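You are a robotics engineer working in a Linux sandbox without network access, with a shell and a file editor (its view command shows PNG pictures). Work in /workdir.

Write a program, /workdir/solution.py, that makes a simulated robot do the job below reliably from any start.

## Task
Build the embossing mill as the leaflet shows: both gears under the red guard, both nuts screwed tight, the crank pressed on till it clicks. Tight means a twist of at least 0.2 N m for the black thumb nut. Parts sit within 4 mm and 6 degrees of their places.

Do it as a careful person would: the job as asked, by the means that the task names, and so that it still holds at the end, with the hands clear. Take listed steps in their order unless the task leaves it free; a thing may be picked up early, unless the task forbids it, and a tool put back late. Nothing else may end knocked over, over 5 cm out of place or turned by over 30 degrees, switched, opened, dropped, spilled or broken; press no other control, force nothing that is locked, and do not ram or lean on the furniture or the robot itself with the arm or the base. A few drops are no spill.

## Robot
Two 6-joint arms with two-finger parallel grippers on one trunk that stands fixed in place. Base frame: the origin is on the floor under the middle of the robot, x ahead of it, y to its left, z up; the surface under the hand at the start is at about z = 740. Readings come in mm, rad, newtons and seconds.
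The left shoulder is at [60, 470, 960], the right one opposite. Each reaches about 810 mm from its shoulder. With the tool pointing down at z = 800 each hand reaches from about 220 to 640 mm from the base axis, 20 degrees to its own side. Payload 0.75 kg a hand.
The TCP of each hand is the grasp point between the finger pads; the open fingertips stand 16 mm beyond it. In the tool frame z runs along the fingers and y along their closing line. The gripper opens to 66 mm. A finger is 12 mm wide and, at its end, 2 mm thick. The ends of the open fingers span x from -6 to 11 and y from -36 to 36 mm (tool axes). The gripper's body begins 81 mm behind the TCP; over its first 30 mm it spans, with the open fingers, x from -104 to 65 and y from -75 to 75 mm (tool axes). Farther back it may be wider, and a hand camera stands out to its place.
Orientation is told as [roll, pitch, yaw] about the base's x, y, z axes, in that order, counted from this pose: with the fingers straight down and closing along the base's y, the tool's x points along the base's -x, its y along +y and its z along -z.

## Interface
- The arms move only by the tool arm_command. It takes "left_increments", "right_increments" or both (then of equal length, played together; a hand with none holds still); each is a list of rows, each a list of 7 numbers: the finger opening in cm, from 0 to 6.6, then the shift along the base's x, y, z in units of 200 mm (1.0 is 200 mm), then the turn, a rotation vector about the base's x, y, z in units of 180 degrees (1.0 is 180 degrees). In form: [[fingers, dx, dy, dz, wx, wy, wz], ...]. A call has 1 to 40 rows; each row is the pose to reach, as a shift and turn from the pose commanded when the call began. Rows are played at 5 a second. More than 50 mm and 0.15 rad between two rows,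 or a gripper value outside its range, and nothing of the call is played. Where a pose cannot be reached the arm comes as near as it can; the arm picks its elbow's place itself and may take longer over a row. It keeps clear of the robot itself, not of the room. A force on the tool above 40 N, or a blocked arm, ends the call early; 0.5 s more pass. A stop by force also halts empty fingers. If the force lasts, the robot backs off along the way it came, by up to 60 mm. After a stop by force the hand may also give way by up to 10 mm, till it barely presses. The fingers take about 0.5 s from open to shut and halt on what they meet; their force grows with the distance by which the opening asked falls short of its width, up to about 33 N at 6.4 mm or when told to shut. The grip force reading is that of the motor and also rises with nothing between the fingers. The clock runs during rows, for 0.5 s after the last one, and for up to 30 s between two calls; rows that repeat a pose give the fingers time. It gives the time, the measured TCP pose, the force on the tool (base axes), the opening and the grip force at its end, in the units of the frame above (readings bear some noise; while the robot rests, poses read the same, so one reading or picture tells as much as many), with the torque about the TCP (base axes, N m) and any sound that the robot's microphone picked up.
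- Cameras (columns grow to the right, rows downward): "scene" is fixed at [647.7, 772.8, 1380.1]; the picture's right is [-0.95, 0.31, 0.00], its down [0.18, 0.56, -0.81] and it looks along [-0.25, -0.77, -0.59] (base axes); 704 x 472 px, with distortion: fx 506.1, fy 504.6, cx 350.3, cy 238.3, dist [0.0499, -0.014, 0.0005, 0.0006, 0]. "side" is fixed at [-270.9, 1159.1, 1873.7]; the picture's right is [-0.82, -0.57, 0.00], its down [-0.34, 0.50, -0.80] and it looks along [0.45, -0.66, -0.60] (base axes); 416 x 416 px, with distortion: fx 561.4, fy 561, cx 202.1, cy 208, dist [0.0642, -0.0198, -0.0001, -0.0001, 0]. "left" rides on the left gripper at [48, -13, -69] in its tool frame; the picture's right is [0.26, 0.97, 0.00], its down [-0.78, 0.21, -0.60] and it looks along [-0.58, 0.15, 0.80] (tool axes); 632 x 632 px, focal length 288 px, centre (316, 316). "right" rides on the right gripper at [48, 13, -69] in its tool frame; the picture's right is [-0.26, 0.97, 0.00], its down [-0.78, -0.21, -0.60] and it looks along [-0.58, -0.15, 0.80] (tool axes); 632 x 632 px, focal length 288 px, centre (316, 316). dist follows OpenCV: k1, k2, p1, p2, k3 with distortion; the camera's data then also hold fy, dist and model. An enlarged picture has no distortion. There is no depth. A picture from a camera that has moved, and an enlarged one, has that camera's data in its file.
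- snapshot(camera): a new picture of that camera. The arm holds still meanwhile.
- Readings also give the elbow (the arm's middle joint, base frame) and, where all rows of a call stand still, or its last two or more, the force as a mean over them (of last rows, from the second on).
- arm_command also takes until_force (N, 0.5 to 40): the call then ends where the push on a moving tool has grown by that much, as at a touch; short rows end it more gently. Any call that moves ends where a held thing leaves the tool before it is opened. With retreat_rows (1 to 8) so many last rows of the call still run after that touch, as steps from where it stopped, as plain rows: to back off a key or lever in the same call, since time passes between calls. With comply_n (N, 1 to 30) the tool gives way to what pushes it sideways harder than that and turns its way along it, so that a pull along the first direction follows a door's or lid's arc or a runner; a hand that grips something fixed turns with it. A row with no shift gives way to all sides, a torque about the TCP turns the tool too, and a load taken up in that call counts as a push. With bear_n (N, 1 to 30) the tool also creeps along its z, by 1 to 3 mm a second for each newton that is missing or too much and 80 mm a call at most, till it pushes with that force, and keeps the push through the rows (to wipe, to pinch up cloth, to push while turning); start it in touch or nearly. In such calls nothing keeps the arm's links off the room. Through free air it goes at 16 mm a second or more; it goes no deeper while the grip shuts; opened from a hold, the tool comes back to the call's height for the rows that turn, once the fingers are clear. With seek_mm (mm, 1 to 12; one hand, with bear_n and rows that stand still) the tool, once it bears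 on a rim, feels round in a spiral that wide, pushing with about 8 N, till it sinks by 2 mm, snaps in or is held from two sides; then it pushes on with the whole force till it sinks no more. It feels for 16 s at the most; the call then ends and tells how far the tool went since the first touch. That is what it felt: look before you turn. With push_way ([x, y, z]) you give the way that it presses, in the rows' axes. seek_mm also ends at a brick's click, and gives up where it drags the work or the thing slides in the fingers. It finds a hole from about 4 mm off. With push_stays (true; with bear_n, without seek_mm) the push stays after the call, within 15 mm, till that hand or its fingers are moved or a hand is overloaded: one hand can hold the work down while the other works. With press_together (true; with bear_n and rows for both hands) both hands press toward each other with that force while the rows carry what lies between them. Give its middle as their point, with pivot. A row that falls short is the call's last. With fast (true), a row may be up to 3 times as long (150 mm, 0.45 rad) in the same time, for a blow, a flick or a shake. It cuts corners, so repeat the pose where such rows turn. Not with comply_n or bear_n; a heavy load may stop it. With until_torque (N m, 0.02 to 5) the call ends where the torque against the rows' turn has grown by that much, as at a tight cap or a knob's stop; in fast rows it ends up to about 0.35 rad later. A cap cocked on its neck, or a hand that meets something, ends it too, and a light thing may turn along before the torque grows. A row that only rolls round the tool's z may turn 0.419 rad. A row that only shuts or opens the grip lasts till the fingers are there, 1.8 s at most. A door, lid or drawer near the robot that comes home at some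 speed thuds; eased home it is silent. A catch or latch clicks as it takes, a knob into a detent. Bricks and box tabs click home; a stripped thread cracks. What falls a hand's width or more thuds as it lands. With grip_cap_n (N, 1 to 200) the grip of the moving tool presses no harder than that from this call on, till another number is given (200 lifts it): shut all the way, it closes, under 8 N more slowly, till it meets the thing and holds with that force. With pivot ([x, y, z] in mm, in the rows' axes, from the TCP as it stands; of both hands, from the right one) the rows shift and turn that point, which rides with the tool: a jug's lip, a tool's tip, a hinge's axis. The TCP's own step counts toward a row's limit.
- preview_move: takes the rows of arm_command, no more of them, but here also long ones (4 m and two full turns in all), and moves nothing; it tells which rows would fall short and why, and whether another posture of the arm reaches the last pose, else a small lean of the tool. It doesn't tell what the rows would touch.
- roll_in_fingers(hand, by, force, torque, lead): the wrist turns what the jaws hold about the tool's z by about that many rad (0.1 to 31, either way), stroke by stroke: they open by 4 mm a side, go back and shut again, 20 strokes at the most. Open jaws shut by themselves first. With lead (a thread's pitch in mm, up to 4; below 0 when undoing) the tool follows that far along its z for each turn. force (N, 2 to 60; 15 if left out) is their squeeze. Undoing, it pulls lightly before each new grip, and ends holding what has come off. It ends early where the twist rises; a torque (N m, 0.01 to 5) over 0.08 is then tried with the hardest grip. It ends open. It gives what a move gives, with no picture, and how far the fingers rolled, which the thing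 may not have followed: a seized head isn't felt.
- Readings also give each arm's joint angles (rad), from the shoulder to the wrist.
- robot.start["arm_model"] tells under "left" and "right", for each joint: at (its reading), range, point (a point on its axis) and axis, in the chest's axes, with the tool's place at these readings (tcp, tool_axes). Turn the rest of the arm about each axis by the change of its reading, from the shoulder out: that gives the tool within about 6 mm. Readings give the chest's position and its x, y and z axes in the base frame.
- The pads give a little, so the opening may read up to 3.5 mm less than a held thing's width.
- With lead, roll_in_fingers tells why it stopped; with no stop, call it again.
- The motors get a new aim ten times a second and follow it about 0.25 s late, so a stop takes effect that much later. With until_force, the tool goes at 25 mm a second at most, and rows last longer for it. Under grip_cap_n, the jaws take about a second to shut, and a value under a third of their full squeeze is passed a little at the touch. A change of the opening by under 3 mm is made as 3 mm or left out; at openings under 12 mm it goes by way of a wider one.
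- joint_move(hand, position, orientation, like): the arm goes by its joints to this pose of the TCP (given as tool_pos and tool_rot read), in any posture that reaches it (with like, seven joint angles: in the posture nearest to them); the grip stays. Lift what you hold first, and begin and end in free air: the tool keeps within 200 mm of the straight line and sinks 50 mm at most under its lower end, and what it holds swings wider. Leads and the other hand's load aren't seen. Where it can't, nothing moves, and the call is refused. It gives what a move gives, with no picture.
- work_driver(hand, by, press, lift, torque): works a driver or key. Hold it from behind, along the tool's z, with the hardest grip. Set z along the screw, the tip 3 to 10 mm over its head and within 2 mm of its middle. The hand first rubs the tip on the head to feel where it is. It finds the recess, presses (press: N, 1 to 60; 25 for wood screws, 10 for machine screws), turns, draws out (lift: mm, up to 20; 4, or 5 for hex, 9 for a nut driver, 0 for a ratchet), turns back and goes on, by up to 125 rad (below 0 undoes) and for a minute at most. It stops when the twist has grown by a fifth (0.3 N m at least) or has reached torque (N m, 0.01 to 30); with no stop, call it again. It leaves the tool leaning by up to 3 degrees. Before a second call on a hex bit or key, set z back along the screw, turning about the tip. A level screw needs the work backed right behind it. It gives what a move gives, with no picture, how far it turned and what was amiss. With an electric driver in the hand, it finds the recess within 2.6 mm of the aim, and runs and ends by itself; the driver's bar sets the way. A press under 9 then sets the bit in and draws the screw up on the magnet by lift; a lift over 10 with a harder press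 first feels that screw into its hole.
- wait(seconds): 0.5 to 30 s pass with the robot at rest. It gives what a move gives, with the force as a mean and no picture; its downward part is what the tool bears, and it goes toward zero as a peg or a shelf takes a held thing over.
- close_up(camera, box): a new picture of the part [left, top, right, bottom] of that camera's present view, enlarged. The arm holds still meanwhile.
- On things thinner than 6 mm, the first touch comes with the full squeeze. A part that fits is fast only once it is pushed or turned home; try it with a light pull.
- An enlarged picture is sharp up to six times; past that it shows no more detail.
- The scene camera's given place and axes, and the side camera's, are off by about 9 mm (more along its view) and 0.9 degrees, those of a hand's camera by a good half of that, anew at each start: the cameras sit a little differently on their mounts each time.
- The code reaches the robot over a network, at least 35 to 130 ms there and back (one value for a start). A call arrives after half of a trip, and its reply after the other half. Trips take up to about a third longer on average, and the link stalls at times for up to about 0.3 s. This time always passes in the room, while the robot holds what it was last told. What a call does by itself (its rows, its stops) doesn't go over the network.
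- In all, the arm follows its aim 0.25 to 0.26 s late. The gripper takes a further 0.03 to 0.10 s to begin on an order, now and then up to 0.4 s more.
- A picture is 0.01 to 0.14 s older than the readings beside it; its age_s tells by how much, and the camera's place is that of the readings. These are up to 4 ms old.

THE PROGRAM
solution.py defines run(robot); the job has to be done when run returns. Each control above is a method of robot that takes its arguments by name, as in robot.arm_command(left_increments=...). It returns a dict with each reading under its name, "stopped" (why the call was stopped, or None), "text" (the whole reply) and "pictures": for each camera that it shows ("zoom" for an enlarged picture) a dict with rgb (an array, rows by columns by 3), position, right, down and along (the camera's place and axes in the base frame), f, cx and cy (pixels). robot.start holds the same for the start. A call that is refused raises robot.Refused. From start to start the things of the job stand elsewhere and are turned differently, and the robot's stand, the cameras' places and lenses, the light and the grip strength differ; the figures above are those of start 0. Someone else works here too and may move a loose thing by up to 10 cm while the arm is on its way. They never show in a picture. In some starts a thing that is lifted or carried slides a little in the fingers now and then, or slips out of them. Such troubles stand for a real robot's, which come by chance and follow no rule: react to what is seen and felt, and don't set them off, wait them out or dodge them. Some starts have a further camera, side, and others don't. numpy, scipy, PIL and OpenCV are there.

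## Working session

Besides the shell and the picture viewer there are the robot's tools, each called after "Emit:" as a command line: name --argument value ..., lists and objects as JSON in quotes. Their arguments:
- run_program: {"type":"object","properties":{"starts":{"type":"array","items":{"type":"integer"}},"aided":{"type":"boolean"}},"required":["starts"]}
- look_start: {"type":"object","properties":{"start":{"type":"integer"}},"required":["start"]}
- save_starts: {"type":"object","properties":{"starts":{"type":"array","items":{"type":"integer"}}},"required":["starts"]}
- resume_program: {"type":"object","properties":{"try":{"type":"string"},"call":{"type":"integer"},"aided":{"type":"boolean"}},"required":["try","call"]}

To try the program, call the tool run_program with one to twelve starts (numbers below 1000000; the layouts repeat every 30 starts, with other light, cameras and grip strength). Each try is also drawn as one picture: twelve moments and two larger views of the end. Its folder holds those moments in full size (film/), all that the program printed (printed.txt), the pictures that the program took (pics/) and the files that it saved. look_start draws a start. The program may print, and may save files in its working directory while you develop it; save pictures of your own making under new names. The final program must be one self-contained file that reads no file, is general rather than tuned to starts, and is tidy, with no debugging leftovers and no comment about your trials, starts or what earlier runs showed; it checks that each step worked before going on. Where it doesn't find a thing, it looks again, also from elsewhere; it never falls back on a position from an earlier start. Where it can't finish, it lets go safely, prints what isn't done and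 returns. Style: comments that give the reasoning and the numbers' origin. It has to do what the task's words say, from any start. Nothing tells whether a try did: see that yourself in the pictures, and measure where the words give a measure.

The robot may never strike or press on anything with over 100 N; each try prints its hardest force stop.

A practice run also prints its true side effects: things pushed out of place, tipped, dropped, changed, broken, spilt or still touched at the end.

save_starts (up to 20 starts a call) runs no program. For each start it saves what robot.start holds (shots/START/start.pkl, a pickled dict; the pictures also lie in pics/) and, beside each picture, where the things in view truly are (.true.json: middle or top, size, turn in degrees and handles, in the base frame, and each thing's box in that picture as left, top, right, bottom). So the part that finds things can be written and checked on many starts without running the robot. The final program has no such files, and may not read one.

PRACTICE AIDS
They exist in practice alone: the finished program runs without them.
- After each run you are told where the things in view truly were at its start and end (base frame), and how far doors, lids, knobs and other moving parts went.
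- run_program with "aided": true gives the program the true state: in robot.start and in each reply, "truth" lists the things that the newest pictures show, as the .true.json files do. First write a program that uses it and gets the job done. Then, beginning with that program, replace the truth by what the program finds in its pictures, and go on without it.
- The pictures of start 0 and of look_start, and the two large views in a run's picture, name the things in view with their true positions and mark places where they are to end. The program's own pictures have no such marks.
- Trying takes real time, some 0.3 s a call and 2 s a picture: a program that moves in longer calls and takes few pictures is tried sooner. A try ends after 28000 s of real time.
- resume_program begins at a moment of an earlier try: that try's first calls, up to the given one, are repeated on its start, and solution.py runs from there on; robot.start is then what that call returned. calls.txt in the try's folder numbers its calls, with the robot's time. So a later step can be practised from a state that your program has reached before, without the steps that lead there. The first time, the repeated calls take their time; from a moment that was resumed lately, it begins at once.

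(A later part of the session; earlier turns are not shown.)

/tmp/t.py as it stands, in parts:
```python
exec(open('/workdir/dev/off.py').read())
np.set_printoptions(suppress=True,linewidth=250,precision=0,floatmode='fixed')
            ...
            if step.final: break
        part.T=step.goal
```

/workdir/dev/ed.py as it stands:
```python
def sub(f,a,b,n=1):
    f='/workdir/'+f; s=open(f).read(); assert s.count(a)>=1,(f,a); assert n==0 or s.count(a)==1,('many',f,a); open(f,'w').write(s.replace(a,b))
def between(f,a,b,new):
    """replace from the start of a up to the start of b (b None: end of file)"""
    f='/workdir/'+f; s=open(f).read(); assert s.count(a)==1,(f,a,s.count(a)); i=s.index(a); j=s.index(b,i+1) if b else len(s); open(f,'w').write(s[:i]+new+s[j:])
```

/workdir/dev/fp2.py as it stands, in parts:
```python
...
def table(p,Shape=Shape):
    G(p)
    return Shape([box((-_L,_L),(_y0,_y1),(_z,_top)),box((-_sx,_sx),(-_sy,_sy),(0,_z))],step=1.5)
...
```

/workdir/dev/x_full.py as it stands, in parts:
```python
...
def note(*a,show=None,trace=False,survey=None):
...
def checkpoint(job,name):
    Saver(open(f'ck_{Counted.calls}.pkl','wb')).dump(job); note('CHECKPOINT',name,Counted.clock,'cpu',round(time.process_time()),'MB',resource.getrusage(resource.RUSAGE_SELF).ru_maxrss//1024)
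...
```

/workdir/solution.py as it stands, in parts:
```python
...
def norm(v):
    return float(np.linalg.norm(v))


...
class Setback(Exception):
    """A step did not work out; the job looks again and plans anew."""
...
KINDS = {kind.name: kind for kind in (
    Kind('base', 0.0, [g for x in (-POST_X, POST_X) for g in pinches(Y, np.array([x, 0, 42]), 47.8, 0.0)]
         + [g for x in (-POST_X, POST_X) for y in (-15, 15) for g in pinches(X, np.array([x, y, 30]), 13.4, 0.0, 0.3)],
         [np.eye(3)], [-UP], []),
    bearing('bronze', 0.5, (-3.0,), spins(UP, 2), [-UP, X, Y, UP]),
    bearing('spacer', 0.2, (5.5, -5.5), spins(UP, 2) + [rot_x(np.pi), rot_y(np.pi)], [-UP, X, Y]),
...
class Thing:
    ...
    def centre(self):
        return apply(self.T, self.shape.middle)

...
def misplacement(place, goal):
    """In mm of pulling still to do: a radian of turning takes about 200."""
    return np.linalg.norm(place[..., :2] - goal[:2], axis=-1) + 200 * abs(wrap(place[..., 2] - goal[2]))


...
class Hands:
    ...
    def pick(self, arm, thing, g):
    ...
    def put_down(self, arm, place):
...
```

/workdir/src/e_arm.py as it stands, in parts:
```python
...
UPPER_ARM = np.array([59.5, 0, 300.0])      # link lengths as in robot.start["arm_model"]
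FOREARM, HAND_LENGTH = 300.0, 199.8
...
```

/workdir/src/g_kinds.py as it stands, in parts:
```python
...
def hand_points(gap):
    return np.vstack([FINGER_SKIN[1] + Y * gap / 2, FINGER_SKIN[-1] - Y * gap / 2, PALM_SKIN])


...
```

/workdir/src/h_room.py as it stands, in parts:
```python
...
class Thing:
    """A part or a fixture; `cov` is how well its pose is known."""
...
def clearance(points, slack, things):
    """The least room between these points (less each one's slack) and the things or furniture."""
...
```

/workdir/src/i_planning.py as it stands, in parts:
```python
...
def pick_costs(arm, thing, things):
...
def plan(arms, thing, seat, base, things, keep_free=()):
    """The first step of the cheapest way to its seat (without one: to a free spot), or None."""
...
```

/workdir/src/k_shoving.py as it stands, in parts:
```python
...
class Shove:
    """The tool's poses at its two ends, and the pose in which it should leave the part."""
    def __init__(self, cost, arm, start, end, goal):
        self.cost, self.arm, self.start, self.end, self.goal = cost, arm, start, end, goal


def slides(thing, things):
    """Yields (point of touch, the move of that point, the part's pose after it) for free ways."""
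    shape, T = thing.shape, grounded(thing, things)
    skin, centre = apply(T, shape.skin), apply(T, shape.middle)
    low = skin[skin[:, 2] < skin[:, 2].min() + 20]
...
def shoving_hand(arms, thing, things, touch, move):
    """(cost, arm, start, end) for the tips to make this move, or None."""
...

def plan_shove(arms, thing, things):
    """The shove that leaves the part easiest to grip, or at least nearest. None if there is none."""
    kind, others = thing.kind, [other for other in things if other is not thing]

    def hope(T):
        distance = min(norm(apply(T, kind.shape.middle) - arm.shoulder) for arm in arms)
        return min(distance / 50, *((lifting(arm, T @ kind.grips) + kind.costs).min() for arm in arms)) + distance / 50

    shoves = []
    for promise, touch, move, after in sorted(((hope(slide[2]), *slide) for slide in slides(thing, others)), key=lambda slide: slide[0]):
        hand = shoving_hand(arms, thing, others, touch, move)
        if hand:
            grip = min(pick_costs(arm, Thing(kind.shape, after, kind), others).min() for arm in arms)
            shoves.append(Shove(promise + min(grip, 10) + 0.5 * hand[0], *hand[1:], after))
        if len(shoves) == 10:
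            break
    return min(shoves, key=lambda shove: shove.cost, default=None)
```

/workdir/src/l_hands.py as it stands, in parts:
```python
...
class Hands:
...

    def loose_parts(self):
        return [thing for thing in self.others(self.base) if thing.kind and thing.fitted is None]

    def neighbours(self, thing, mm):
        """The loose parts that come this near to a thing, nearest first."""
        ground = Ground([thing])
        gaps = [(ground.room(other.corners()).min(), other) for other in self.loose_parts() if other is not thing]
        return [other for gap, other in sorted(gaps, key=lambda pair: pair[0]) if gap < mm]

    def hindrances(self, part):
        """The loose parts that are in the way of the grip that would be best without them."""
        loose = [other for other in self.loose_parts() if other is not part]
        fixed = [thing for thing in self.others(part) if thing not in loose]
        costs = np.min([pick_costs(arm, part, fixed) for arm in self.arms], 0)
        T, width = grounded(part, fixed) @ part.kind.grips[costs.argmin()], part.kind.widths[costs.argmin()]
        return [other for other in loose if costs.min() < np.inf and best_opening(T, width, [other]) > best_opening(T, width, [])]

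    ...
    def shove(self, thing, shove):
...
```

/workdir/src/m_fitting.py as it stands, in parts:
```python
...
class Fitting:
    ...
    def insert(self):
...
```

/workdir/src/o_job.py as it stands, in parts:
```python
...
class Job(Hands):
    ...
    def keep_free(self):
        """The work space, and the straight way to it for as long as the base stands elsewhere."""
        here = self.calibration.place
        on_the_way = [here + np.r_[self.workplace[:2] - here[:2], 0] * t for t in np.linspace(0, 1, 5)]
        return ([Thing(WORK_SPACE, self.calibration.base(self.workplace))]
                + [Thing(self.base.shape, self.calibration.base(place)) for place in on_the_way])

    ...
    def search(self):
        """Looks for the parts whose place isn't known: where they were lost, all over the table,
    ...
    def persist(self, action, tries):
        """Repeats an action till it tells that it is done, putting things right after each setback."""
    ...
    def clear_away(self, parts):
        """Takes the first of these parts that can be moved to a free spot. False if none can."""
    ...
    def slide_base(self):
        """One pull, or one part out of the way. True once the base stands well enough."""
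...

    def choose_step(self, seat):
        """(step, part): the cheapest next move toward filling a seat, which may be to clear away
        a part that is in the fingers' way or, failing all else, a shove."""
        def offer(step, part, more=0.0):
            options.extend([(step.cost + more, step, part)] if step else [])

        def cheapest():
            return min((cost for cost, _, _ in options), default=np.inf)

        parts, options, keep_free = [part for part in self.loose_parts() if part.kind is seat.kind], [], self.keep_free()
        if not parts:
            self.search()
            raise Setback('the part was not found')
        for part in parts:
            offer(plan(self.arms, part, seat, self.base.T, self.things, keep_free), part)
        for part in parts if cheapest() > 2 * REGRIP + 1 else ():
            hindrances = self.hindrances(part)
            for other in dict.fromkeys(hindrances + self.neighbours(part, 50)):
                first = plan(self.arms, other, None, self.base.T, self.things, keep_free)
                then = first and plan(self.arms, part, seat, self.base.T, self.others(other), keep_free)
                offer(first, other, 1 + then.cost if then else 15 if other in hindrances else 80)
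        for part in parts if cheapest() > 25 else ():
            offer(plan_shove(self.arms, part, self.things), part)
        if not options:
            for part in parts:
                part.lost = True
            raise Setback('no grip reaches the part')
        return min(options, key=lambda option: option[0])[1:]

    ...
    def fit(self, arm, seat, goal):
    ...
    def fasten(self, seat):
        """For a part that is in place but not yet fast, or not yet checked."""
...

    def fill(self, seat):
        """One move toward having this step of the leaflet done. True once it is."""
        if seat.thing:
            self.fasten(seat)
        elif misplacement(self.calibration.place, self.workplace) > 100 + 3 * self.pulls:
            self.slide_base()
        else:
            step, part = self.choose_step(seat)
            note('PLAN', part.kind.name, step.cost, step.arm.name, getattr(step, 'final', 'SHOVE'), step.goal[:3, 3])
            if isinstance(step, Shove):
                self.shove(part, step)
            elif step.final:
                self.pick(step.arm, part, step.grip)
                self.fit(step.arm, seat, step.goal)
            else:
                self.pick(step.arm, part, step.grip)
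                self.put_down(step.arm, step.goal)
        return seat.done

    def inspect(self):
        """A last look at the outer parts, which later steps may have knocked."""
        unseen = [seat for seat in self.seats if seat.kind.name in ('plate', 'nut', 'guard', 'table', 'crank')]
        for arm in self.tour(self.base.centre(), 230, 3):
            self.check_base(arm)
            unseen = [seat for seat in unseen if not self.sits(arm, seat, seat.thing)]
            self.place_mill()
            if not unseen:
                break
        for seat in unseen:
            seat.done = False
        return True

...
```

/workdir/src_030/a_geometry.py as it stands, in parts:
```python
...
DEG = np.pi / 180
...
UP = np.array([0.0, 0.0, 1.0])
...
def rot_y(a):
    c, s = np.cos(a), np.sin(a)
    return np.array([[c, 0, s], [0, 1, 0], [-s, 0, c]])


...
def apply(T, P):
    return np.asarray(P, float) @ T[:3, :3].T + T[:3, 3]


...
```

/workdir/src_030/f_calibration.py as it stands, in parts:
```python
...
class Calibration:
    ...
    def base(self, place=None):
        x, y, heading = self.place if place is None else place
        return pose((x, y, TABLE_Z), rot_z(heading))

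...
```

```bash
cd /workdir; cat > /tmp/e.py <<'E'
import sys; sys.path.insert(0,'/workdir/dev')
from ed import *
between('src/k_shoving.py',"def plan_shove",None,'''def overreach(arm, tools):
    """By how many mm the best of these poses is too far for the arm with its shoulder at the stop."""
    tools = tools[-tools[:, 2, 2] > np.cos(58 * DEG)]
    wrists = tools[:, :3, 3] - HAND_LENGTH * tools[:, :3, 2] - arm.shoulder
    elbow = rot_y(arm.high[1] - 0.1) @ UPPER_ARM
    return (np.hypot(np.hypot(wrists[:, 0], wrists[:, 1]) - elbow[0], wrists[:, 2] - elbow[2]) - FOREARM).min(initial=200)


def plan_shove(arms, thing, things):
    """The shove that leaves the part easiest to grip, or nearest to that. None if there is none."""
    kind, others = thing.kind, [other for other in things if other is not thing]
    fixtures = [other for other in others if not other.kind]

    def hope(T):
        return max(min(overreach(arm, T @ kind.grips) for arm in arms), -60) / 6 + 10

    shoves = []
    for promise, touch, move, after in sorted(((hope(slide[2]), *slide) for slide in slides(thing, others)), key=lambda slide: slide[0]):
        hand = shoving_hand(arms, thing, others, touch, move)
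        if hand:
            grip = min(pick_costs(arm, Thing(kind.shape, after, kind), fixtures).min() for arm in arms)
            shoves.append(Shove(promise + min(grip, 8) + hand[0], *hand[1:], after))
        if len(shoves) == 10:
            break
    return min(shoves, key=lambda shove: shove.cost, default=None)
''')
sub('src/k_shoving.py','''= cost, arm, start, end, goal
''','''= cost, arm, start, end, goal

    def meets(self, thing, other):
        """Whether the hand or the shoved thing would come nearer to the other than to the table."""
        points = np.vstack([apply(T, hand_points(0)) for T in (self.start, self.end)] + [apply(self.goal, thing.shape.skin) + 6 * UP])
        return clearance(points, np.zeros(len(points)), [other]) < clearance(points, np.zeros(len(points)), [])
''')
between('src/o_job.py',"                offer(first, other, 1 + then.cost","        if not options:","""                offer(first, other, 1 + then.cost if then else 12 if other in hindrances else 80)
        for part in parts if cheapest() > 20 else ():
            offer(plan_shove(self.arms, part, self.things), part)
            unhindered = plan_shove(self.arms, part, self.fixed_things())
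            for other in self.loose_parts():
                if unhindered and other is not part and unhindered.meets(part, other):
                    offer(plan(self.arms, other, None, self.base.T, self.things, keep_free), other, unhindered.cost - 1)
""")
between('src/l_hands.py',"    def loose_parts(self):","    def neighbours","""    def loose_parts(self):
        return [thing for thing in self.others(self.base) if thing.kind and thing.fitted is None]

    def fixed_things(self):
        return [thing for thing in self.things if thing not in self.loose_parts()]

""")
sub('src/l_hands.py',"""        loose = [other for other in self.loose_parts() if other is not part]
        fixed = [thing for thing in self.others(part) if thing not in loose]
""","""        loose, fixed = [other for other in self.loose_parts() if other is not part], self.fixed_things()
""")
E
python3 /tmp/e.py; sed -i 's/        part.T=step.goal/        part.T=shifted(step.goal,UP*(part.centre()[2]-apply(step.goal,part.shape.middle)[2])*isinstance(step,Shove))/' /tmp/t.py; python3 /tmp/t.py; cp /tmp/t.py dev/sh1.py
```

```text
t93 Shove guard 12.1 left part [668.  81. 746.] -> [668.  44. 750.] 40 6.5 s
      tips [667. 138. 749.] [635.  82. 749.] [ 6. -3. -8.] [-7.  4. -6.]
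t93 Step guard 10.0 left part [668.  44. 746.] -> [320. 450. 749.] 158 1.0 s
      tips [643.  69. 746.] [ 5. -5. -7.] [-5.  5. -7.] 50.0 [ 53. 113.  88.  50.  44. -60.]
t93 Step guard 4.3 left part [320. 450. 749.] -> [310. 230. 790.] -35 1.0 s
      tips [306. 484. 749.] [ 3. -7. -7.] [ 3. -7.  7.] 50.0 [-70.  50. 246. 116.  90.  24.]
t93 Step guard 0.6 left part [310. 230. 790.] -> [-66.   0.  54.] -68 0.8 s
      tips [309. 229. 825.] [  1.   2. -10.] [-4. -9. -2.] 50.0 [ 84.  28. 199. -17. 101. 216.]
t94 Step table 2.1 left part [575. 240. 775.] -> [290. 240. 770.] -53 14.3 s
      tips [576. 240. 797.] [  2.   0. -10.] [-10.  -1.  -2.] 58.0 [ 46.  81. 114. -11. 102.  66.]
t94 Step table 4.9 left part [724. 291. 756.] -> [290. 390. 760.] 146 8.5 s
      tips [731. 293. 756.] [ 6.  1. -8.] [7. 1. 6.] 13.5 [  37.  115.   80.  -57.   66. -220.]
t94 Shove guard 26.8 left part [684. 221. 752.] -> [735. 256. 754.] -38 4.1 s
      tips [634. 177. 753.] [676. 250. 753.] [ 4. -2. -9.] [4. 9. 0.]
t94 Shove guard 7.5 left part [735. 256. 752.] -> [720. 260. 754.] -38 5.6 s
      tips [731. 214. 757.] [693. 236. 757.] [ 6. -2. -8.] [4. 9. 0.]
t94 Step guard 11.0 left part [720. 260. 752.] -> [510.   0. 749.] -80 0.8 s
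      tips [703. 263. 751.] [ 6.  0. -8.] [ 8. -2.  6.] 50.0 [  39.  108.   92.  -40.   63. -269.]
t94 Step guard 6.4 right part [510.   0. 749.] -> [520.  30. 790.] 69 0.9 s
      tips [510. -37. 749.] [ 0.  6. -8.] [0. 8. 6.] 50.0 [ 61. 100. 108.  64.  81. 179.]
101 Step table 2.5 left part [604. 244. 776.] -> [330. 450. 770.] -107 10.2 s
      tips [604. 242. 798.] [ 1. -4. -9.] [ 3. -9.  4.] 58.0 [ 29.  84. 114.  35.  96. 196.]
101 Shove guard 23.5 left part [706. 232. 749.] -> [707. 262. 754.] 23 3.2 s
      tips [701. 168. 753.] [723. 206. 753.] [ 6. -3. -8.] [-7.  3. -6.]
101 Shove guard 22.6 left part [707. 262. 749.] -> [707. 282. 753.] 0 10.2 s
      tips [707. 192. 752.] [707. 216. 752.] [ 6. -2. -8.] [-7.  3. -6.]
101 Shove guard 6.6 left part [707. 282. 749.] -> [717. 300. 753.] 30 6.5 s
      tips [690. 230. 756.] [729. 252. 756.] [ 6. -2. -8.] [-3. -9. -0.]
101 Step table 2.5 left part [676. 371. 773.] -> [350. 190. 770.] -43 2.4 s
      tips [678. 370. 795.] [ 3. -2. -9.] [-8.  4. -4.] 58.0 [ 14.  87. 109.  10.  79. -36.]
101 Step guard 5.9 left part [717. 300. 749.] -> [350. 350. 790.] 14 0.7 s
      tips [716. 301. 744.] [ 4. -4. -8.] [-6.  5. -6.] 50.0 [ 18. 110.  87.  41.  67. -81.]
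102 Shove table 12.8 left part [770. 283. 749.] -> [753. 261. 754.] 44 7.2 s
      tips [761. 302. 756.] [739. 264. 756.] [ 6. -2. -8.] [ 2. 10.  0.]
102 Step table 11.3 left part [753. 261. 749.] -> [350. 310. 755.] -143 1.8 s
      tips [751. 290. 768.] [ 7. -3. -7.] [ 5. -6.  7.] 7.2 [ 23. 107.  97.  32.  33. 232.]
102 Step table 6.6 left part [350. 310. 755.] -> [460. 450. 770.] -76 2.3 s
      tips [350. 288. 759.] [ 0.  6. -8.] [-0. -8. -6.] 58.0 [ 84.  70. 172. -49. 133. 267.]
102 Step table 3.5 left part [460. 450. 770.] -> [ 0. 50. 35.] -90 2.0 s
      tips [444. 450. 792.] [  0.  -0. -10.] [-10.   0.  -0.] 58.0 [  6.  40. 193.  -3.  84.   6.]
```

```bash
cd /workdir; cat > /tmp/e.py <<'E'
import sys; sys.path.insert(0,'/workdir/dev')
from ed import *
sub('src/k_shoving.py',"""        return max(min(overreach(arm, T @ kind.grips) for arm in arms), -60) / 6 + 10
""","""        distance = min(norm(apply(T, kind.shape.middle) - arm.shoulder) for arm in arms)
        return max(min(overreach(arm, T @ kind.grips) for arm in arms), -60) / 6 + distance / 15 - 37
""")
sub('src/o_job.py',"""        parts, options, keep_free = [part for part in self.loose_parts() if part.kind is seat.kind], [], self.keep_free()
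        if not parts:
            self.search()
            raise Setback('the part was not found')
""","""        options, keep_free = [], self.keep_free()
""")
sub('src/o_job.py',"def choose_step(self, seat):","def choose_step(self, seat, parts):")
between('src/o_job.py',"    def fill(self, seat):","    def inspect(self):",'''    def bring(self, seat, parts):
        """One move toward having one of these parts in the seat."""
        step, part = self.choose_step(seat, parts)
        note('PLAN', part.kind.name, step.cost, step.arm.name, getattr(step, 'final', 'SHOVE'), part.centre(), step.goal[:3, 3])
        if isinstance(step, Shove):
            return self.shove(part, step)
        self.pick(step.arm, part, step.grip)
        return self.fit(step.arm, seat, step.goal) if step.final else self.put_down(step.arm, step.goal)

    def fill(self, seat):
        """One move toward having this step of the leaflet done. True once it is."""
        parts = [part for part in self.loose_parts() if part.kind is seat.kind]
        if seat.thing:
            self.fasten(seat)
        elif misplacement(self.calibration.place, self.workplace) > 100 + 3 * self.pulls:
            self.slide_base()
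        elif parts:
            self.bring(seat, parts)
        else:
            self.search()
            raise Setback('the part was not found')
        return seat.done

''')
E
python3 /tmp/e.py; sed -i 's/job.choose_step(seat)/job.choose_step(seat,[far])/' dev/sh1.py; python3 dev/sh1.py | grep -v tips; cat dev/build.py; cat > dev/x_fetch.py <<'E'
def _assemble(self):
    def far(p): return min(norm(p.centre()[:2]-a.shoulder[:2]) for a in self.arms)
    def one(kind):
        parts=[p for p in self.loose_parts() if p.kind is kind and far(p)>650]
        seat=next((s for s in self.seats if s.kind is kind and not s.done),None)
        if not parts or not seat: return True
        if kind.name not in('guard','table'): seat=None
        try:
            if seat: self.bring(seat,parts)
            else:
                st=plan(self.arms,parts[0],None,self.base.T,self.things,self.keep_free())
                if st: note('PLAN',kind.name,st.cost,parts[0].centre()); self.pick(st.arm,parts[0],st.grip); self.put_down(st.arm,st.goal)
                else:
                    h=self.hindrances(parts[0]); note('NOPLAN',kind.name,len(h))
                    if not self.clear_away(h):
                        sh=plan_shove(self.arms,parts[0],self.things); note('PLAN SHOVE',kind.name,sh and sh.cost)
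                        if not sh: return True
                        self.shove(parts[0],sh)
        finally: pass
        return False
    for name in ('guard','table','bronze','spacer','white','nut'):
        try: self.persist(lambda: one(KINDS[name]),12)
        except Setback as e: note('GAVEUP',name,e)
        checkpoint(self,'f'+name)
Job.assemble=_assemble
E
python3 dev/build.py dev/x_full.py dev/x_fetch.py; python3 dev/lint.py; tail -5 solution.py; rm -rf runs/02*/pics runs/01*/pics
```

```text
t93 Shove guard 16.6 left part [668.  81. 746.] -> [668.  44. 750.] 40 6.1 s
t93 Step guard 10.0 left part [668.  44. 746.] -> [320. 450. 749.] 158 1.1 s
t93 Step guard 4.3 left part [320. 450. 749.] -> [310. 230. 790.] -35 0.9 s
t93 Step guard 0.6 left part [310. 230. 790.] -> [-66.   0.  54.] -68 0.7 s
t94 Step table 2.1 left part [575. 240. 775.] -> [290. 240. 770.] -53 14.8 s
t94 Step table 4.9 left part [724. 291. 756.] -> [290. 390. 760.] 146 8.4 s
t94 Shove guard 27.7 left part [684. 221. 752.] -> [700. 251. 754.] 43 4.2 s
t94 Shove guard 8.3 left part [700. 251. 752.] -> [714. 253. 754.] 37 3.8 s
t94 Step guard 6.3 left part [714. 253. 752.] -> [520.  30. 790.] 102 0.9 s
t94 Step guard 1.5 left part [520.  30. 790.] -> [-66.   0.  54.] 67 0.7 s
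101 Step table 2.5 left part [604. 244. 776.] -> [330. 450. 770.] -107 10.7 s
101 Shove guard 23.9 left part [706. 232. 749.] -> [707. 262. 754.] 23 3.2 s
101 Shove guard 22.6 left part [707. 262. 749.] -> [707. 282. 753.] 0 10.3 s
101 Shove guard 6.9 left part [707. 282. 749.] -> [717. 300. 753.] 30 6.6 s
101 Step table 2.5 left part [676. 371. 773.] -> [350. 190. 770.] -43 2.9 s
101 Step guard 5.9 left part [717. 300. 749.] -> [350. 350. 790.] 14 0.9 s
102 Shove table 16.0 left part [770. 283. 749.] -> [753. 261. 754.] 44 7.5 s
102 Step table 11.3 left part [753. 261. 749.] -> [350. 310. 755.] -143 2.1 s
102 Step table 6.6 left part [350. 310. 755.] -> [460. 450. 770.] -76 2.4 s
102 Step table 3.5 left part [460. 450. 770.] -> [ 0. 50. 35.] -90 2.0 s
import glob,os,sys
def source(upto='z'):
    return '\n\n'.join(open(f).read() for f in sorted(glob.glob('/workdir/src/*.py')) if os.path.basename(f)[0]<=upto)
def load(g,upto='z'):
    for f in sorted(glob.glob('/workdir/src/*.py')):
        if os.path.basename(f)[0]<=upto: exec(compile(open(f).read(),f,'exec'),g)
if __name__=='__main__':
    s=source()
    if len(sys.argv)>1: s+='\n\n'+open(sys.argv[1]).read()
    open('/workdir/solution.py','w').write(s); compile(s,'solution.py','exec')
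undefined set()
unknown attrs set()
unused {'SURVEYS'} {'persistent_load', 'persistent_id'}
            except Setback as e: print('Stopped',e)
            finally: job.leave()
    except Exception:
        note('EXC',traceback.format_exc()[-1200:]); print('EXC')
    note('END',Counted.clock,'cpu',round(time.process_time()))
```

```bash
cd /workdir; sed -i "s/    if len(sys.argv)>1: s+='\\\\n\\\\n'+open(sys.argv\[1\]).read()/    for f in sys.argv[1:]: s+='\\\\n\\\\n'+open(f).read()/" dev/build.py; tail -3 dev/build.py; python3 dev/build.py dev/x_full.py dev/x_fetch.py; tail -2 solution.py
```

```text
    s=source()
    for f in sys.argv[1:]: s+='\n\n'+open(f).read()
    open('/workdir/solution.py','w').write(s); compile(s,'solution.py','exec')
        checkpoint(self,'f'+name)
Job.assemble=_assemble
```

Emit:
run_program --starts '[123,124,125,126,130,131,132,139,140,143]'

```text
start 123: the program ran to its end; ended at 674 s after 387 calls; force stops 10, the hardest at 40 N; side effects: none; picture: runs/032_start123/film.png
truly, at the start (base frame, mm): mill base middle [451.0, 14.0, 798.0], turned 40.0 degrees; bronze bearing middle [391.0, 155.0, 747.0], turned -15.0 degrees; bronze bearing middle [589.0, 246.0, 755.0], turned -50.0 degrees; black spacer bearing middle [252.0, 144.0, 755.0], turned 31.0 degrees; black spacer bearing middle [547.0, 238.0, 763.0], turned 3.0 degrees; white top bearing middle [485.0, 271.0, 757.0], turned 8.0 degrees; white top bearing middle [548.0, 315.0, 757.0], turned 59.0 degrees; plain steel roller middle [432.0, -261.0, 769.0], turned 173.0 degrees; engraved brass roller middle [497.0, -279.0, 769.0], turned 173.0 degrees; top plate middle [587.0, -271.0, 760.0], turned -97.0 degrees; feed table middle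 [642.0, 360.0, 778.0], turned -87.0 degrees; feed table middle [679.0, 273.0, 778.0], turned -110.0 degrees; gear guard middle [665.0, 80.0, 749.0], turned -143.0 degrees; black thumb nut middle [302.0, 167.0, 747.0], turned 120.0 degrees; black thumb nut middle [537.0, 398.0, 755.0], turned -44.0 degrees; crank middle [569.0, -401.0, 758.0], turned -7.0 degrees
truly, at the end (base frame, mm): mill base middle [326.0, -16.0, 798.0], turned -85.0 degrees; bronze bearing middle [391.0, 155.0, 747.0], turned -15.0 degrees; bronze bearing middle [589.0, 246.0, 755.0], turned -50.0 degrees; black spacer bearing middle [309.0, 359.0, 755.0], turned 68.0 degrees; black spacer bearing middle [547.0, 238.0, 763.0], turned 3.0 degrees; white top bearing middle [485.0, 271.0, 757.0], turned 8.0 degrees; white top bearing middle [548.0, 315.0, 757.0], turned 59.0 degrees; plain steel roller middle [432.0, -261.0, 769.0], turned 173.0 degrees; engraved brass roller middle [497.0, -279.0, 769.0], turned 173.0 degrees; top plate middle [587.0, -271.0, 760.0], turned -97.0 degrees; feed table middle [642.0, 360.0, 778.0], turned -87.0 degrees; feed table middle [349.0, 449.0, 770.0], turned 23.0 degrees; gear guard middle [343.0, 262.0, 749.0], turned -134.0 degrees; black thumb nut middle [302.0, 167.0, 747.0], turned 120.0 degrees; black thumb nut middle [537.0, 398.0, 755.0], turned -44.0 degrees; crank middle [569.0, -401.0, 758.0], turned -7.0 degrees
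The embossing mill is built.

start 124: the program ran to its end; ended at 592 s after 312 calls; force stops 0; side effects: none; picture: runs/032_start124/film.png
truly, at the start (base frame, mm): mill base middle [470.0, -26.0, 798.0], turned -65.0 degrees; bronze bearing middle [432.0, 142.0, 755.0], turned -48.0 degrees; bronze bearing middle [513.0, 125.0, 752.0], turned 146.0 degrees; black spacer bearing middle [387.0, 188.0, 750.0], turned 50.0 degrees; black spacer bearing middle [528.0, 402.0, 760.0], turned -47.0 degrees; white top bearing middle [466.0, 248.0, 757.0], turned -37.0 degrees; white top bearing middle [543.0, 316.0, 757.0], turned -55.0 degrees; plain steel roller middle [456.0, -251.0, 769.0], turned 179.0 degrees; engraved brass roller middle [523.0, -261.0, 769.0], turned 179.0 degrees; top plate middle [611.0, -244.0, 760.0], turned -91.0 degrees; feed table middle [727.0, 284.0, 760.0], turned 11.0 degrees; feed table middle [580.0, 235.0, 778.0], turned -83.0 degrees; gear guard middle [687.0, 214.0, 754.0], turned 155.0 degrees; black thumb nut middle [465.0, 375.0, 755.0], turned 130.0 degrees; black thumb nut middle [490.0, 191.0, 755.0], turned -48.0 degrees; crank middle [608.0, -374.0, 758.0], turned -1.0 degrees
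truly, at the end (base frame, mm): mill base middle [315.0, 25.0, 798.0], turned -87.0 degrees; bronze bearing middle [440.0, 139.0, 755.0], turned -47.0 degrees; bronze bearing middle [517.0, 123.0, 752.0], turned 134.0 degrees; black spacer bearing middle [387.0, 188.0, 750.0], turned 50.0 degrees; black spacer bearing middle [528.0, 401.0, 760.0], turned -45.0 degrees; white top bearing middle [472.0, 246.0, 757.0], turned -35.0 degrees; white top bearing middle [548.0, 315.0, 757.0], turned -54.0 degrees; plain steel roller middle [456.0, -251.0, 769.0], turned 179.0 degrees; engraved brass roller middle [523.0, -261.0, 769.0], turned 179.0 degrees; top plate middle [611.0, -244.0, 760.0], turned -91.0 degrees; feed table middle [297.0, 345.0, 760.0], turned 157.0 degrees; feed table middle [294.0, 198.0, 770.0], turned -135.0 degrees; gear guard middle [786.0, 258.0, 749.0], turned 42.0 degrees; black thumb nut middle [468.0, 373.0, 755.0], turned 131.0 degrees; black thumb nut middle [497.0, 189.0, 755.0], turned -47.0 degrees; crank middle [608.0, -374.0, 758.0], turned -1.0 degrees
The embossing mill is built.

start 125: the program ran to its end; ended at 696 s after 470 calls; force stops 17, the hardest at 40 N; side effects: none; picture: runs/032_start125/film.png
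truly, at the start (base frame, mm): mill base middle [535.0, -109.0, 798.0], turned 134.0 degrees; bronze bearing middle [303.0, 68.0, 747.0], turned -56.0 degrees; bronze bearing middle [581.0, 157.0, 755.0], turned -62.0 degrees; black spacer bearing middle [455.0, 179.0, 763.0], turned 97.0 degrees; black spacer bearing middle [582.0, 90.0, 763.0], turned -161.0 degrees; white top bearing middle [289.0, 142.0, 749.0], turned -127.0 degrees; white top bearing middle [575.0, 326.0, 754.0], turned 10.0 degrees; plain steel roller middle [427.0, -382.0, 769.0], turned -179.0 degrees; engraved brass roller middle [494.0, -390.0, 769.0], turned -179.0 degrees; top plate middle [581.0, -369.0, 760.0], turned -89.0 degrees; feed table middle [507.0, 117.0, 778.0], turned -45.0 degrees; feed table middle [645.0, 173.0, 778.0], turned -91.0 degrees; gear guard middle [643.0, 105.0, 797.0], turned 126.0 degrees; black thumb nut middle [373.0, 106.0, 747.0], turned 50.0 degrees; black thumb nut middle [522.0, 221.0, 755.0], turned -112.0 degrees; crank middle [583.0, -500.0, 758.0], turned 1.0 degrees
truly, at the end (base frame, mm): mill base middle [371.0, -102.0, 798.0], turned -121.0 degrees; bronze bearing middle [531.0, 442.0, 747.0], turned -90.0 degrees; bronze bearing middle [581.0, 157.0, 755.0], turned -62.0 degrees; black spacer bearing middle [538.0, 154.0, 763.0], turned 98.0 degrees; black spacer bearing middle [582.0, 90.0, 763.0], turned -161.0 degrees; white top bearing middle [300.0, 448.0, 749.0], turned -90.0 degrees; white top bearing middle [575.0, 326.0, 754.0], turned 10.0 degrees; plain steel roller middle [427.0, -382.0, 769.0], turned -179.0 degrees; engraved brass roller middle [494.0, -390.0, 769.0], turned -179.0 degrees; top plate middle [581.0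, -369.0, 760.0], turned -89.0 degrees; feed table middle [507.0, 117.0, 778.0], turned -45.0 degrees; feed table middle [645.0, 173.0, 778.0], turned -91.0 degrees; gear guard middle [643.0, 105.0, 797.0], turned 126.0 degrees; black thumb nut middle [312.0, 268.0, 747.0], turned 69.0 degrees; black thumb nut middle [522.0, 221.0, 755.0], turned -112.0 degrees; crank middle [583.0, -500.0, 758.0], turned 1.0 degrees
Stopped, because it takes too many moves. Not done: bronze, bronze, steel, spacer, spacer, brass, white, white, plate, nut, nut, guard, table, table, crank.

start 126: the program ran to its end; ended at 762 s after 491 calls; force stops 14, the hardest at 40 N; side effects: none; picture: runs/032_start126/film.png
truly, at the start (base frame, mm): mill base middle [605.0, -41.0, 798.0], turned 99.0 degrees; bronze bearing middle [424.0, 162.0, 755.0], turned -40.0 degrees; bronze bearing middle [521.0, 150.0, 755.0], turned 103.0 degrees; black spacer bearing middle [457.0, 263.0, 763.0], turned 128.0 degrees; black spacer bearing middle [635.0, 116.0, 750.0], turned 87.0 degrees; white top bearing middle [322.0, 132.0, 749.0], turned -117.0 degrees; white top bearing middle [561.0, 212.0, 757.0], turned 176.0 degrees; plain steel roller middle [437.0, -302.0, 769.0], turned -170.0 degrees; engraved brass roller middle [504.0, -299.0, 769.0], turned -170.0 degrees; top plate middle [587.0, -265.0, 760.0], turned -80.0 degrees; feed table middle [719.0, 272.0, 760.0], turned -154.0 degrees; feed table middle [584.0, 270.0, 778.0], turned 176.0 degrees; gear guard middle [625.0, 197.0, 797.0], turned -27.0 degrees; black thumb nut middle [439.0, 328.0, 755.0], turned -80.0 degrees; black thumb nut middle [544.0, 386.0, 755.0], turned -16.0 degrees; crank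 middle [609.0, -394.0, 758.0], turned 10.0 degrees
truly, at the end (base frame, mm): mill base middle [294.0, 17.0, 798.0], turned -104.0 degrees; bronze bearing middle [425.0, 162.0, 755.0], turned -40.0 degrees; bronze bearing middle [522.0, 150.0, 755.0], turned 103.0 degrees; black spacer bearing middle [457.0, 263.0, 763.0], turned 128.0 degrees; black spacer bearing middle [396.0, 446.0, 750.0], turned 112.0 degrees; white top bearing middle [304.0, 447.0, 749.0], turned -90.0 degrees; white top bearing middle [562.0, 212.0, 757.0], turned 176.0 degrees; plain steel roller middle [437.0, -302.0, 769.0], turned -170.0 degrees; engraved brass roller middle [504.0, -299.0, 769.0], turned -170.0 degrees; top plate middle [587.0, -265.0, 760.0], turned -80.0 degrees; feed table middle [315.0, 345.0, 760.0], turned -158.0 degrees; feed table middle [527.0, 359.0, 763.0], turned 159.0 degrees; gear guard middle [293.0, 236.0, 789.0], turned -46.0 degrees; black thumb nut middle [439.0, 328.0, 755.0], turned -80.0 degrees; black thumb nut middle [547.0, 403.0, 751.0], turned -28.0 degrees; crank middle [609.0, -394.0, 758.0], turned 10.0 degrees
The embossing mill is built.

start 130: the program ran to its end; ended at 586 s after 383 calls; force stops 11, the hardest at 40 N; side effects: none; picture: runs/032_start130/film.png
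truly, at the start (base frame, mm): mill base middle [562.0, -46.0, 798.0], turned 80.0 degrees; bronze bearing middle [419.0, 150.0, 755.0], turned 24.0 degrees; bronze bearing middle [553.0, 179.0, 755.0], turned -22.0 degrees; black spacer bearing middle [342.0, 135.0, 755.0], turned 34.0 degrees; black spacer bearing middle [564.0, 121.0, 760.0], turned 147.0 degrees; white top bearing middle [426.0, 234.0, 757.0], turned 22.0 degrees; white top bearing middle [542.0, 379.0, 757.0], turned 37.0 degrees; plain steel roller middle [471.0, -259.0, 769.0], turned 179.0 degrees; engraved brass roller middle [538.0, -269.0, 769.0], turned 179.0 degrees; top plate middle [626.0, -251.0, 760.0], turned -91.0 degrees; feed table middle [656.0, 442.0, 755.0], turned -173.0 degrees; feed table middle [669.0, 225.0, 778.0], turned -153.0 degrees; gear guard middle [515.0, 246.0, 797.0], turned 116.0 degrees; black thumb nut middle [364.0, 239.0, 747.0], turned 165.0 degrees; black thumb nut middle [573.0, 256.0, 755.0], turned -79.0 degrees; crank middle [623.0, -382.0, 758.0], turned -1.0 degrees
truly, at the end (base frame, mm): mill base middle [302.0, 22.0, 798.0], turned -87.0 degrees; bronze bearing middle [419.0, 150.0, 755.0], turned 24.0 degrees; bronze bearing middle [553.0, 179.0, 755.0], turned -22.0 degrees; black spacer bearing middle [270.0, 219.0, 755.0], turned 45.0 degrees; black spacer bearing middle [564.0, 122.0, 760.0], turned 147.0 degrees; white top bearing middle [426.0, 234.0, 757.0], turned 22.0 degrees; white top bearing middle [542.0, 379.0, 757.0], turned 37.0 degrees; plain steel roller middle [471.0, -259.0, 769.0], turned 179.0 degrees; engraved brass roller middle [538.0, -269.0, 769.0], turned 179.0 degrees; top plate middle [626.0, -251.0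, 760.0], turned -91.0 degrees; feed table middle [656.0, 442.0, 755.0], turned -173.0 degrees; feed table middle [314.0, 450.0, 760.0], turned 113.0 degrees; gear guard middle [515.0, 246.0, 797.0], turned 116.0 degrees; black thumb nut middle [364.0, 239.0, 747.0], turned 165.0 degrees; black thumb nut middle [573.0, 256.0, 755.0], turned -79.0 degrees; crank middle [623.0, -382.0, 758.0], turned -1.0 degrees
The embossing mill is built.

start 131: the program ran to its end; ended at 657 s after 414 calls; force stops 23, the hardest at 40 N; side effects: none; picture: runs/032_start131/film.png
truly, at the start (base frame, mm): mill base middle [553.0, -4.0, 798.0], turned -108.0 degrees; bronze bearing middle [322.0, 133.0, 747.0], turned -94.0 degrees; bronze bearing middle [552.0, 156.0, 755.0], turned -127.0 degrees; black spacer bearing middle [450.0, 127.0, 760.0], turned -23.0 degrees; black spacer bearing middle [575.0, 343.0, 763.0], turned -124.0 degrees; white top bearing middle [435.0, 251.0, 757.0], turned 69.0 degrees; white top bearing middle [563.0, 415.0, 750.0], turned -55.0 degrees; plain steel roller middle [464.0, -258.0, 769.0], turned 172.0 degrees; engraved brass roller middle [529.0, -277.0, 769.0], turned 172.0 degrees; top plate middle [619.0, -270.0, 760.0], turned -98.0 degrees; feed table middle [673.0, 375.0, 778.0], turned 66.0 degrees; feed table middle [603.0, 246.0, 778.0], turned -163.0 degrees; gear guard middle [707.0, 235.0, 749.0], turned -109.0 degrees; black thumb nut middle [440.0, 206.0, 755.0], turned 105.0 degrees; black thumb nut middle [531.0, 240.0, 755.0], turned -81.0 degrees; crank middle [599.0, -400.0, 758.0], turned -8.0 degrees
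truly, at the end (base frame, mm): mill base middle [456.0, -11.0, 798.0], turned -119.0 degrees; bronze bearing middle [324.0, 450.0, 747.0], turned -90.0 degrees; bronze bearing middle [552.0, 156.0, 755.0], turned -127.0 degrees; black spacer bearing middle [450.0, 127.0, 760.0], turned -23.0 degrees; black spacer bearing middle [575.0, 343.0, 763.0], turned -124.0 degrees; white top bearing middle [435.0, 251.0, 757.0], turned 69.0 degrees; white top bearing middle [563.0, 415.0, 750.0], turned -55.0 degrees; plain steel roller middle [464.0, -258.0, 769.0], turned 172.0 degrees; engraved brass roller middle [529.0, -277.0, 769.0], turned 172.0 degrees; top plate middle [619.0, -270.0, 760.0], turned -98.0 degrees; feed table middle [673.0, 375.0, 778.0], turned 66.0 degrees; feed table middle [603.0, 246.0, 778.0], turned -163.0 degrees; gear guard middle [707.0, 235.0, 749.0], turned -109.0 degrees; black thumb nut middle [440.0, 206.0, 755.0], turned 105.0 degrees; black thumb nut middle [531.0, 240.0, 755.0], turned -81.0 degrees; crank middle [599.0, -400.0, 758.0], turned -8.0 degrees
Stopped, because it takes too many moves. Not done: bronze, bronze, steel, spacer, spacer, brass, white, white, plate, nut, nut, guard, table, table, crank.

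start 132: the program ran to its end; ended at 564 s after 385 calls; force stops 20, the hardest at 40 N; side effects: none; picture: runs/032_start132/film.png
truly, at the start (base frame, mm): mill base middle [619.0, -111.0, 798.0], turned 1.0 degrees; bronze bearing middle [461.0, 86.0, 755.0], turned 93.0 degrees; bronze bearing middle [605.0, 160.0, 755.0], turned -161.0 degrees; black spacer bearing middle [359.0, 109.0, 755.0], turned -13.0 degrees; black spacer bearing middle [568.0, 293.0, 763.0], turned -25.0 degrees; white top bearing middle [487.0, 251.0, 757.0], turned -6.0 degrees; white top bearing middle [544.0, 347.0, 756.0], turned 153.0 degrees; plain steel roller middle [484.0, -304.0, 769.0], turned 175.0 degrees; engraved brass roller middle [550.0, -319.0, 769.0], turned 175.0 degrees; top plate middle [638.0, -307.0, 760.0], turned -95.0 degrees; feed table middle [647.0, 380.0, 755.0], turned 0.0 degrees; feed table middle [763.0, 282.0, 755.0], turned -81.0 degrees; gear guard middle [573.0, 235.0, 797.0], turned 0.0 degrees; black thumb nut middle [414.0, 79.0, 747.0], turned 123.0 degrees; black thumb nut middle [629.0, 257.0, 755.0], turned -107.0 degrees; crank middle [626.0, -437.0, 758.0], turned -5.0 degrees
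truly, at the end (base frame, mm): mill base middle [566.0, -92.0, 798.0], turned -19.0 degrees; bronze bearing middle [461.0, 86.0, 755.0], turned 93.0 degrees; bronze bearing middle [605.0, 160.0, 755.0], turned -161.0 degrees; black spacer bearing middle [456.0, 449.0, 755.0], turned 90.0 degrees; black spacer bearing middle [568.0, 293.0, 763.0], turned -25.0 degrees; white top bearing middle [487.0, 251.0, 757.0], turned -6.0 degrees; white top bearing middle [544.0, 347.0, 756.0], turned 153.0 degrees; plain steel roller middle [484.0, -304.0, 769.0], turned 175.0 degrees; engraved brass roller middle [550.0, -319.0, 769.0], turned 175.0 degrees; top plate middle [638.0, -307.0, 760.0], turned -95.0 degrees; feed table middle [647.0, 380.0, 755.0], turned 0.0 degrees; feed table middle [763.0, 282.0, 755.0], turned -81.0 degrees; gear guard middle [573.0, 235.0, 797.0], turned 0.0 degrees; black thumb nut middle [350.0, 238.0, 747.0], turned 141.0 degrees; black thumb nut middle [629.0, 257.0, 755.0], turned -107.0 degrees; crank middle [626.0, -437.0, 758.0], turned -5.0 degrees
Stopped, because the arm was stopped on its way. Not done: bronze, bronze, steel, spacer, spacer, brass, white, white, plate, nut, nut, guard, table, table, crank.

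start 139: the simulator could not run this start; take another

start 140: the program ran to its end; ended at 477 s after 298 calls; force stops 0; side effects: none; picture: runs/032_start140/film.png
truly, at the start (base frame, mm): mill base middle [452.0, -113.0, 798.0], turned -107.0 degrees; bronze bearing middle [400.0, 97.0, 755.0], turned 127.0 degrees; bronze bearing middle [601.0, 26.0, 753.0], turned 169.0 degrees; black spacer bearing middle [433.0, 288.0, 763.0], turned -179.0 degrees; black spacer bearing middle [561.0, 68.0, 763.0], turned 96.0 degrees; white top bearing middle [462.0, 223.0, 757.0], turned -172.0 degrees; white top bearing middle [503.0, 147.0, 757.0], turned -110.0 degrees; plain steel roller middle [436.0, -354.0, 769.0], turned -179.0 degrees; engraved brass roller middle [503.0, -361.0, 769.0], turned -179.0 degrees; top plate middle [590.0, -340.0, 760.0], turned -89.0 degrees; feed table middle [574.0, 290.0, 778.0], turned 57.0 degrees; feed table middle [591.0, 187.0, 778.0], turned -29.0 degrees; gear guard middle [401.0, 52.0, 757.0], turned -142.0 degrees; black thumb nut middle [316.0, 81.0, 747.0], turned 140.0 degrees; black thumb nut middle [504.0, 296.0, 755.0], turned 80.0 degrees; crank middle [592.0, -471.0, 758.0], turned 1.0 degrees
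truly, at the end (base frame, mm): mill base middle [295.0, 18.0, 798.0], turned -90.0 degrees; bronze bearing middle [291.0, 446.0, 747.0], turned -90.0 degrees; bronze bearing middle [288.0, -243.0, 755.0], turned 135.0 degrees; black spacer bearing middle [433.0, 288.0, 763.0], turned -179.0 degrees; black spacer bearing middle [563.0, 68.0, 763.0], turned 97.0 degrees; white top bearing middle [462.0, 223.0, 757.0], turned -172.0 degrees; white top bearing middle [503.0, 147.0, 757.0], turned -110.0 degrees; plain steel roller middle [436.0, -354.0, 769.0], turned -179.0 degrees; engraved brass roller middle [503.0, -361.0, 769.0], turned -179.0 degrees; top plate middle [590.0, -340.0, 760.0], turned -89.0 degrees; feed table middle [574.0, 290.0, 778.0], turned 57.0 degrees; feed table middle [591.0, 187.0, 778.0], turned -29.0 degrees; gear guard middle [289.0, 235.0, 749.0], turned -46.0 degrees; black thumb nut middle [529.0, 442.0, 747.0], turned -39.0 degrees; black thumb nut middle [504.0, 296.0, 755.0], turned 80.0 degrees; crank middle [592.0, -471.0, 758.0], turned 1.0 degrees
The embossing mill is built.

start 143: the program ran to its end; ended at 465 s after 299 calls; force stops 9, the hardest at 40 N; side effects: none; picture: runs/032_start143/film.png
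truly, at the start (base frame, mm): mill base middle [550.0, -10.0, 798.0], turned 170.0 degrees; bronze bearing middle [415.0, 141.0, 755.0], turned 66.0 degrees; bronze bearing middle [548.0, 213.0, 755.0], turned -91.0 degrees; black spacer bearing middle [354.0, 131.0, 755.0], turned -4.0 degrees; black spacer bearing middle [558.0, 163.0, 763.0], turned 159.0 degrees; white top bearing middle [482.0, 123.0, 754.0], turned 35.0 degrees; white top bearing middle [695.0, 370.0, 750.0], turned -31.0 degrees; plain steel roller middle [442.0, -282.0, 769.0], turned 175.0 degrees; engraved brass roller middle [508.0, -297.0, 769.0], turned 175.0 degrees; top plate middle [597.0, -286.0, 760.0], turned -95.0 degrees; feed table middle [603.0, 382.0, 778.0], turned 83.0 degrees; feed table middle [598.0, 283.0, 778.0], turned -105.0 degrees; gear guard middle [733.0, 329.0, 765.0], turned 79.0 degrees; black thumb nut middle [437.0, 405.0, 749.0], turned -167.0 degrees; black thumb nut middle [628.0, 196.0, 755.0], turned 88.0 degrees; crank middle [584.0, -416.0, 758.0], turned -5.0 degrees
truly, at the end (base frame, mm): mill base middle [313.0, 17.0, 798.0], turned -88.0 degrees; bronze bearing middle [415.0, 141.0, 755.0], turned 66.0 degrees; bronze bearing middle [548.0, 213.0, 755.0], turned -91.0 degrees; black spacer bearing middle [304.0, 372.0, 755.0], turned 67.0 degrees; black spacer bearing middle [558.0, 163.0, 763.0], turned 159.0 degrees; white top bearing middle [482.0, 123.0, 754.0], turned 35.0 degrees; white top bearing middle [695.0, 370.0, 750.0], turned -31.0 degrees; plain steel roller middle [442.0, -282.0, 769.0], turned 175.0 degrees; engraved brass roller middle [508.0, -297.0, 769.0], turned 175.0 degrees; top plate middle [597.0, -286.0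, 760.0], turned -95.0 degrees; feed table middle [603.0, 382.0, 778.0], turned 83.0 degrees; feed table middle [598.0, 283.0, 778.0], turned -105.0 degrees; gear guard middle [356.0, 449.0, 789.0], turned 45.0 degrees; black thumb nut middle [437.0, 405.0, 749.0], turned -167.0 degrees; black thumb nut middle [628.0, 196.0, 755.0], turned 88.0 degrees; crank middle [584.0, -416.0, 758.0], turned -5.0 degrees
The embossing mill is built.
```

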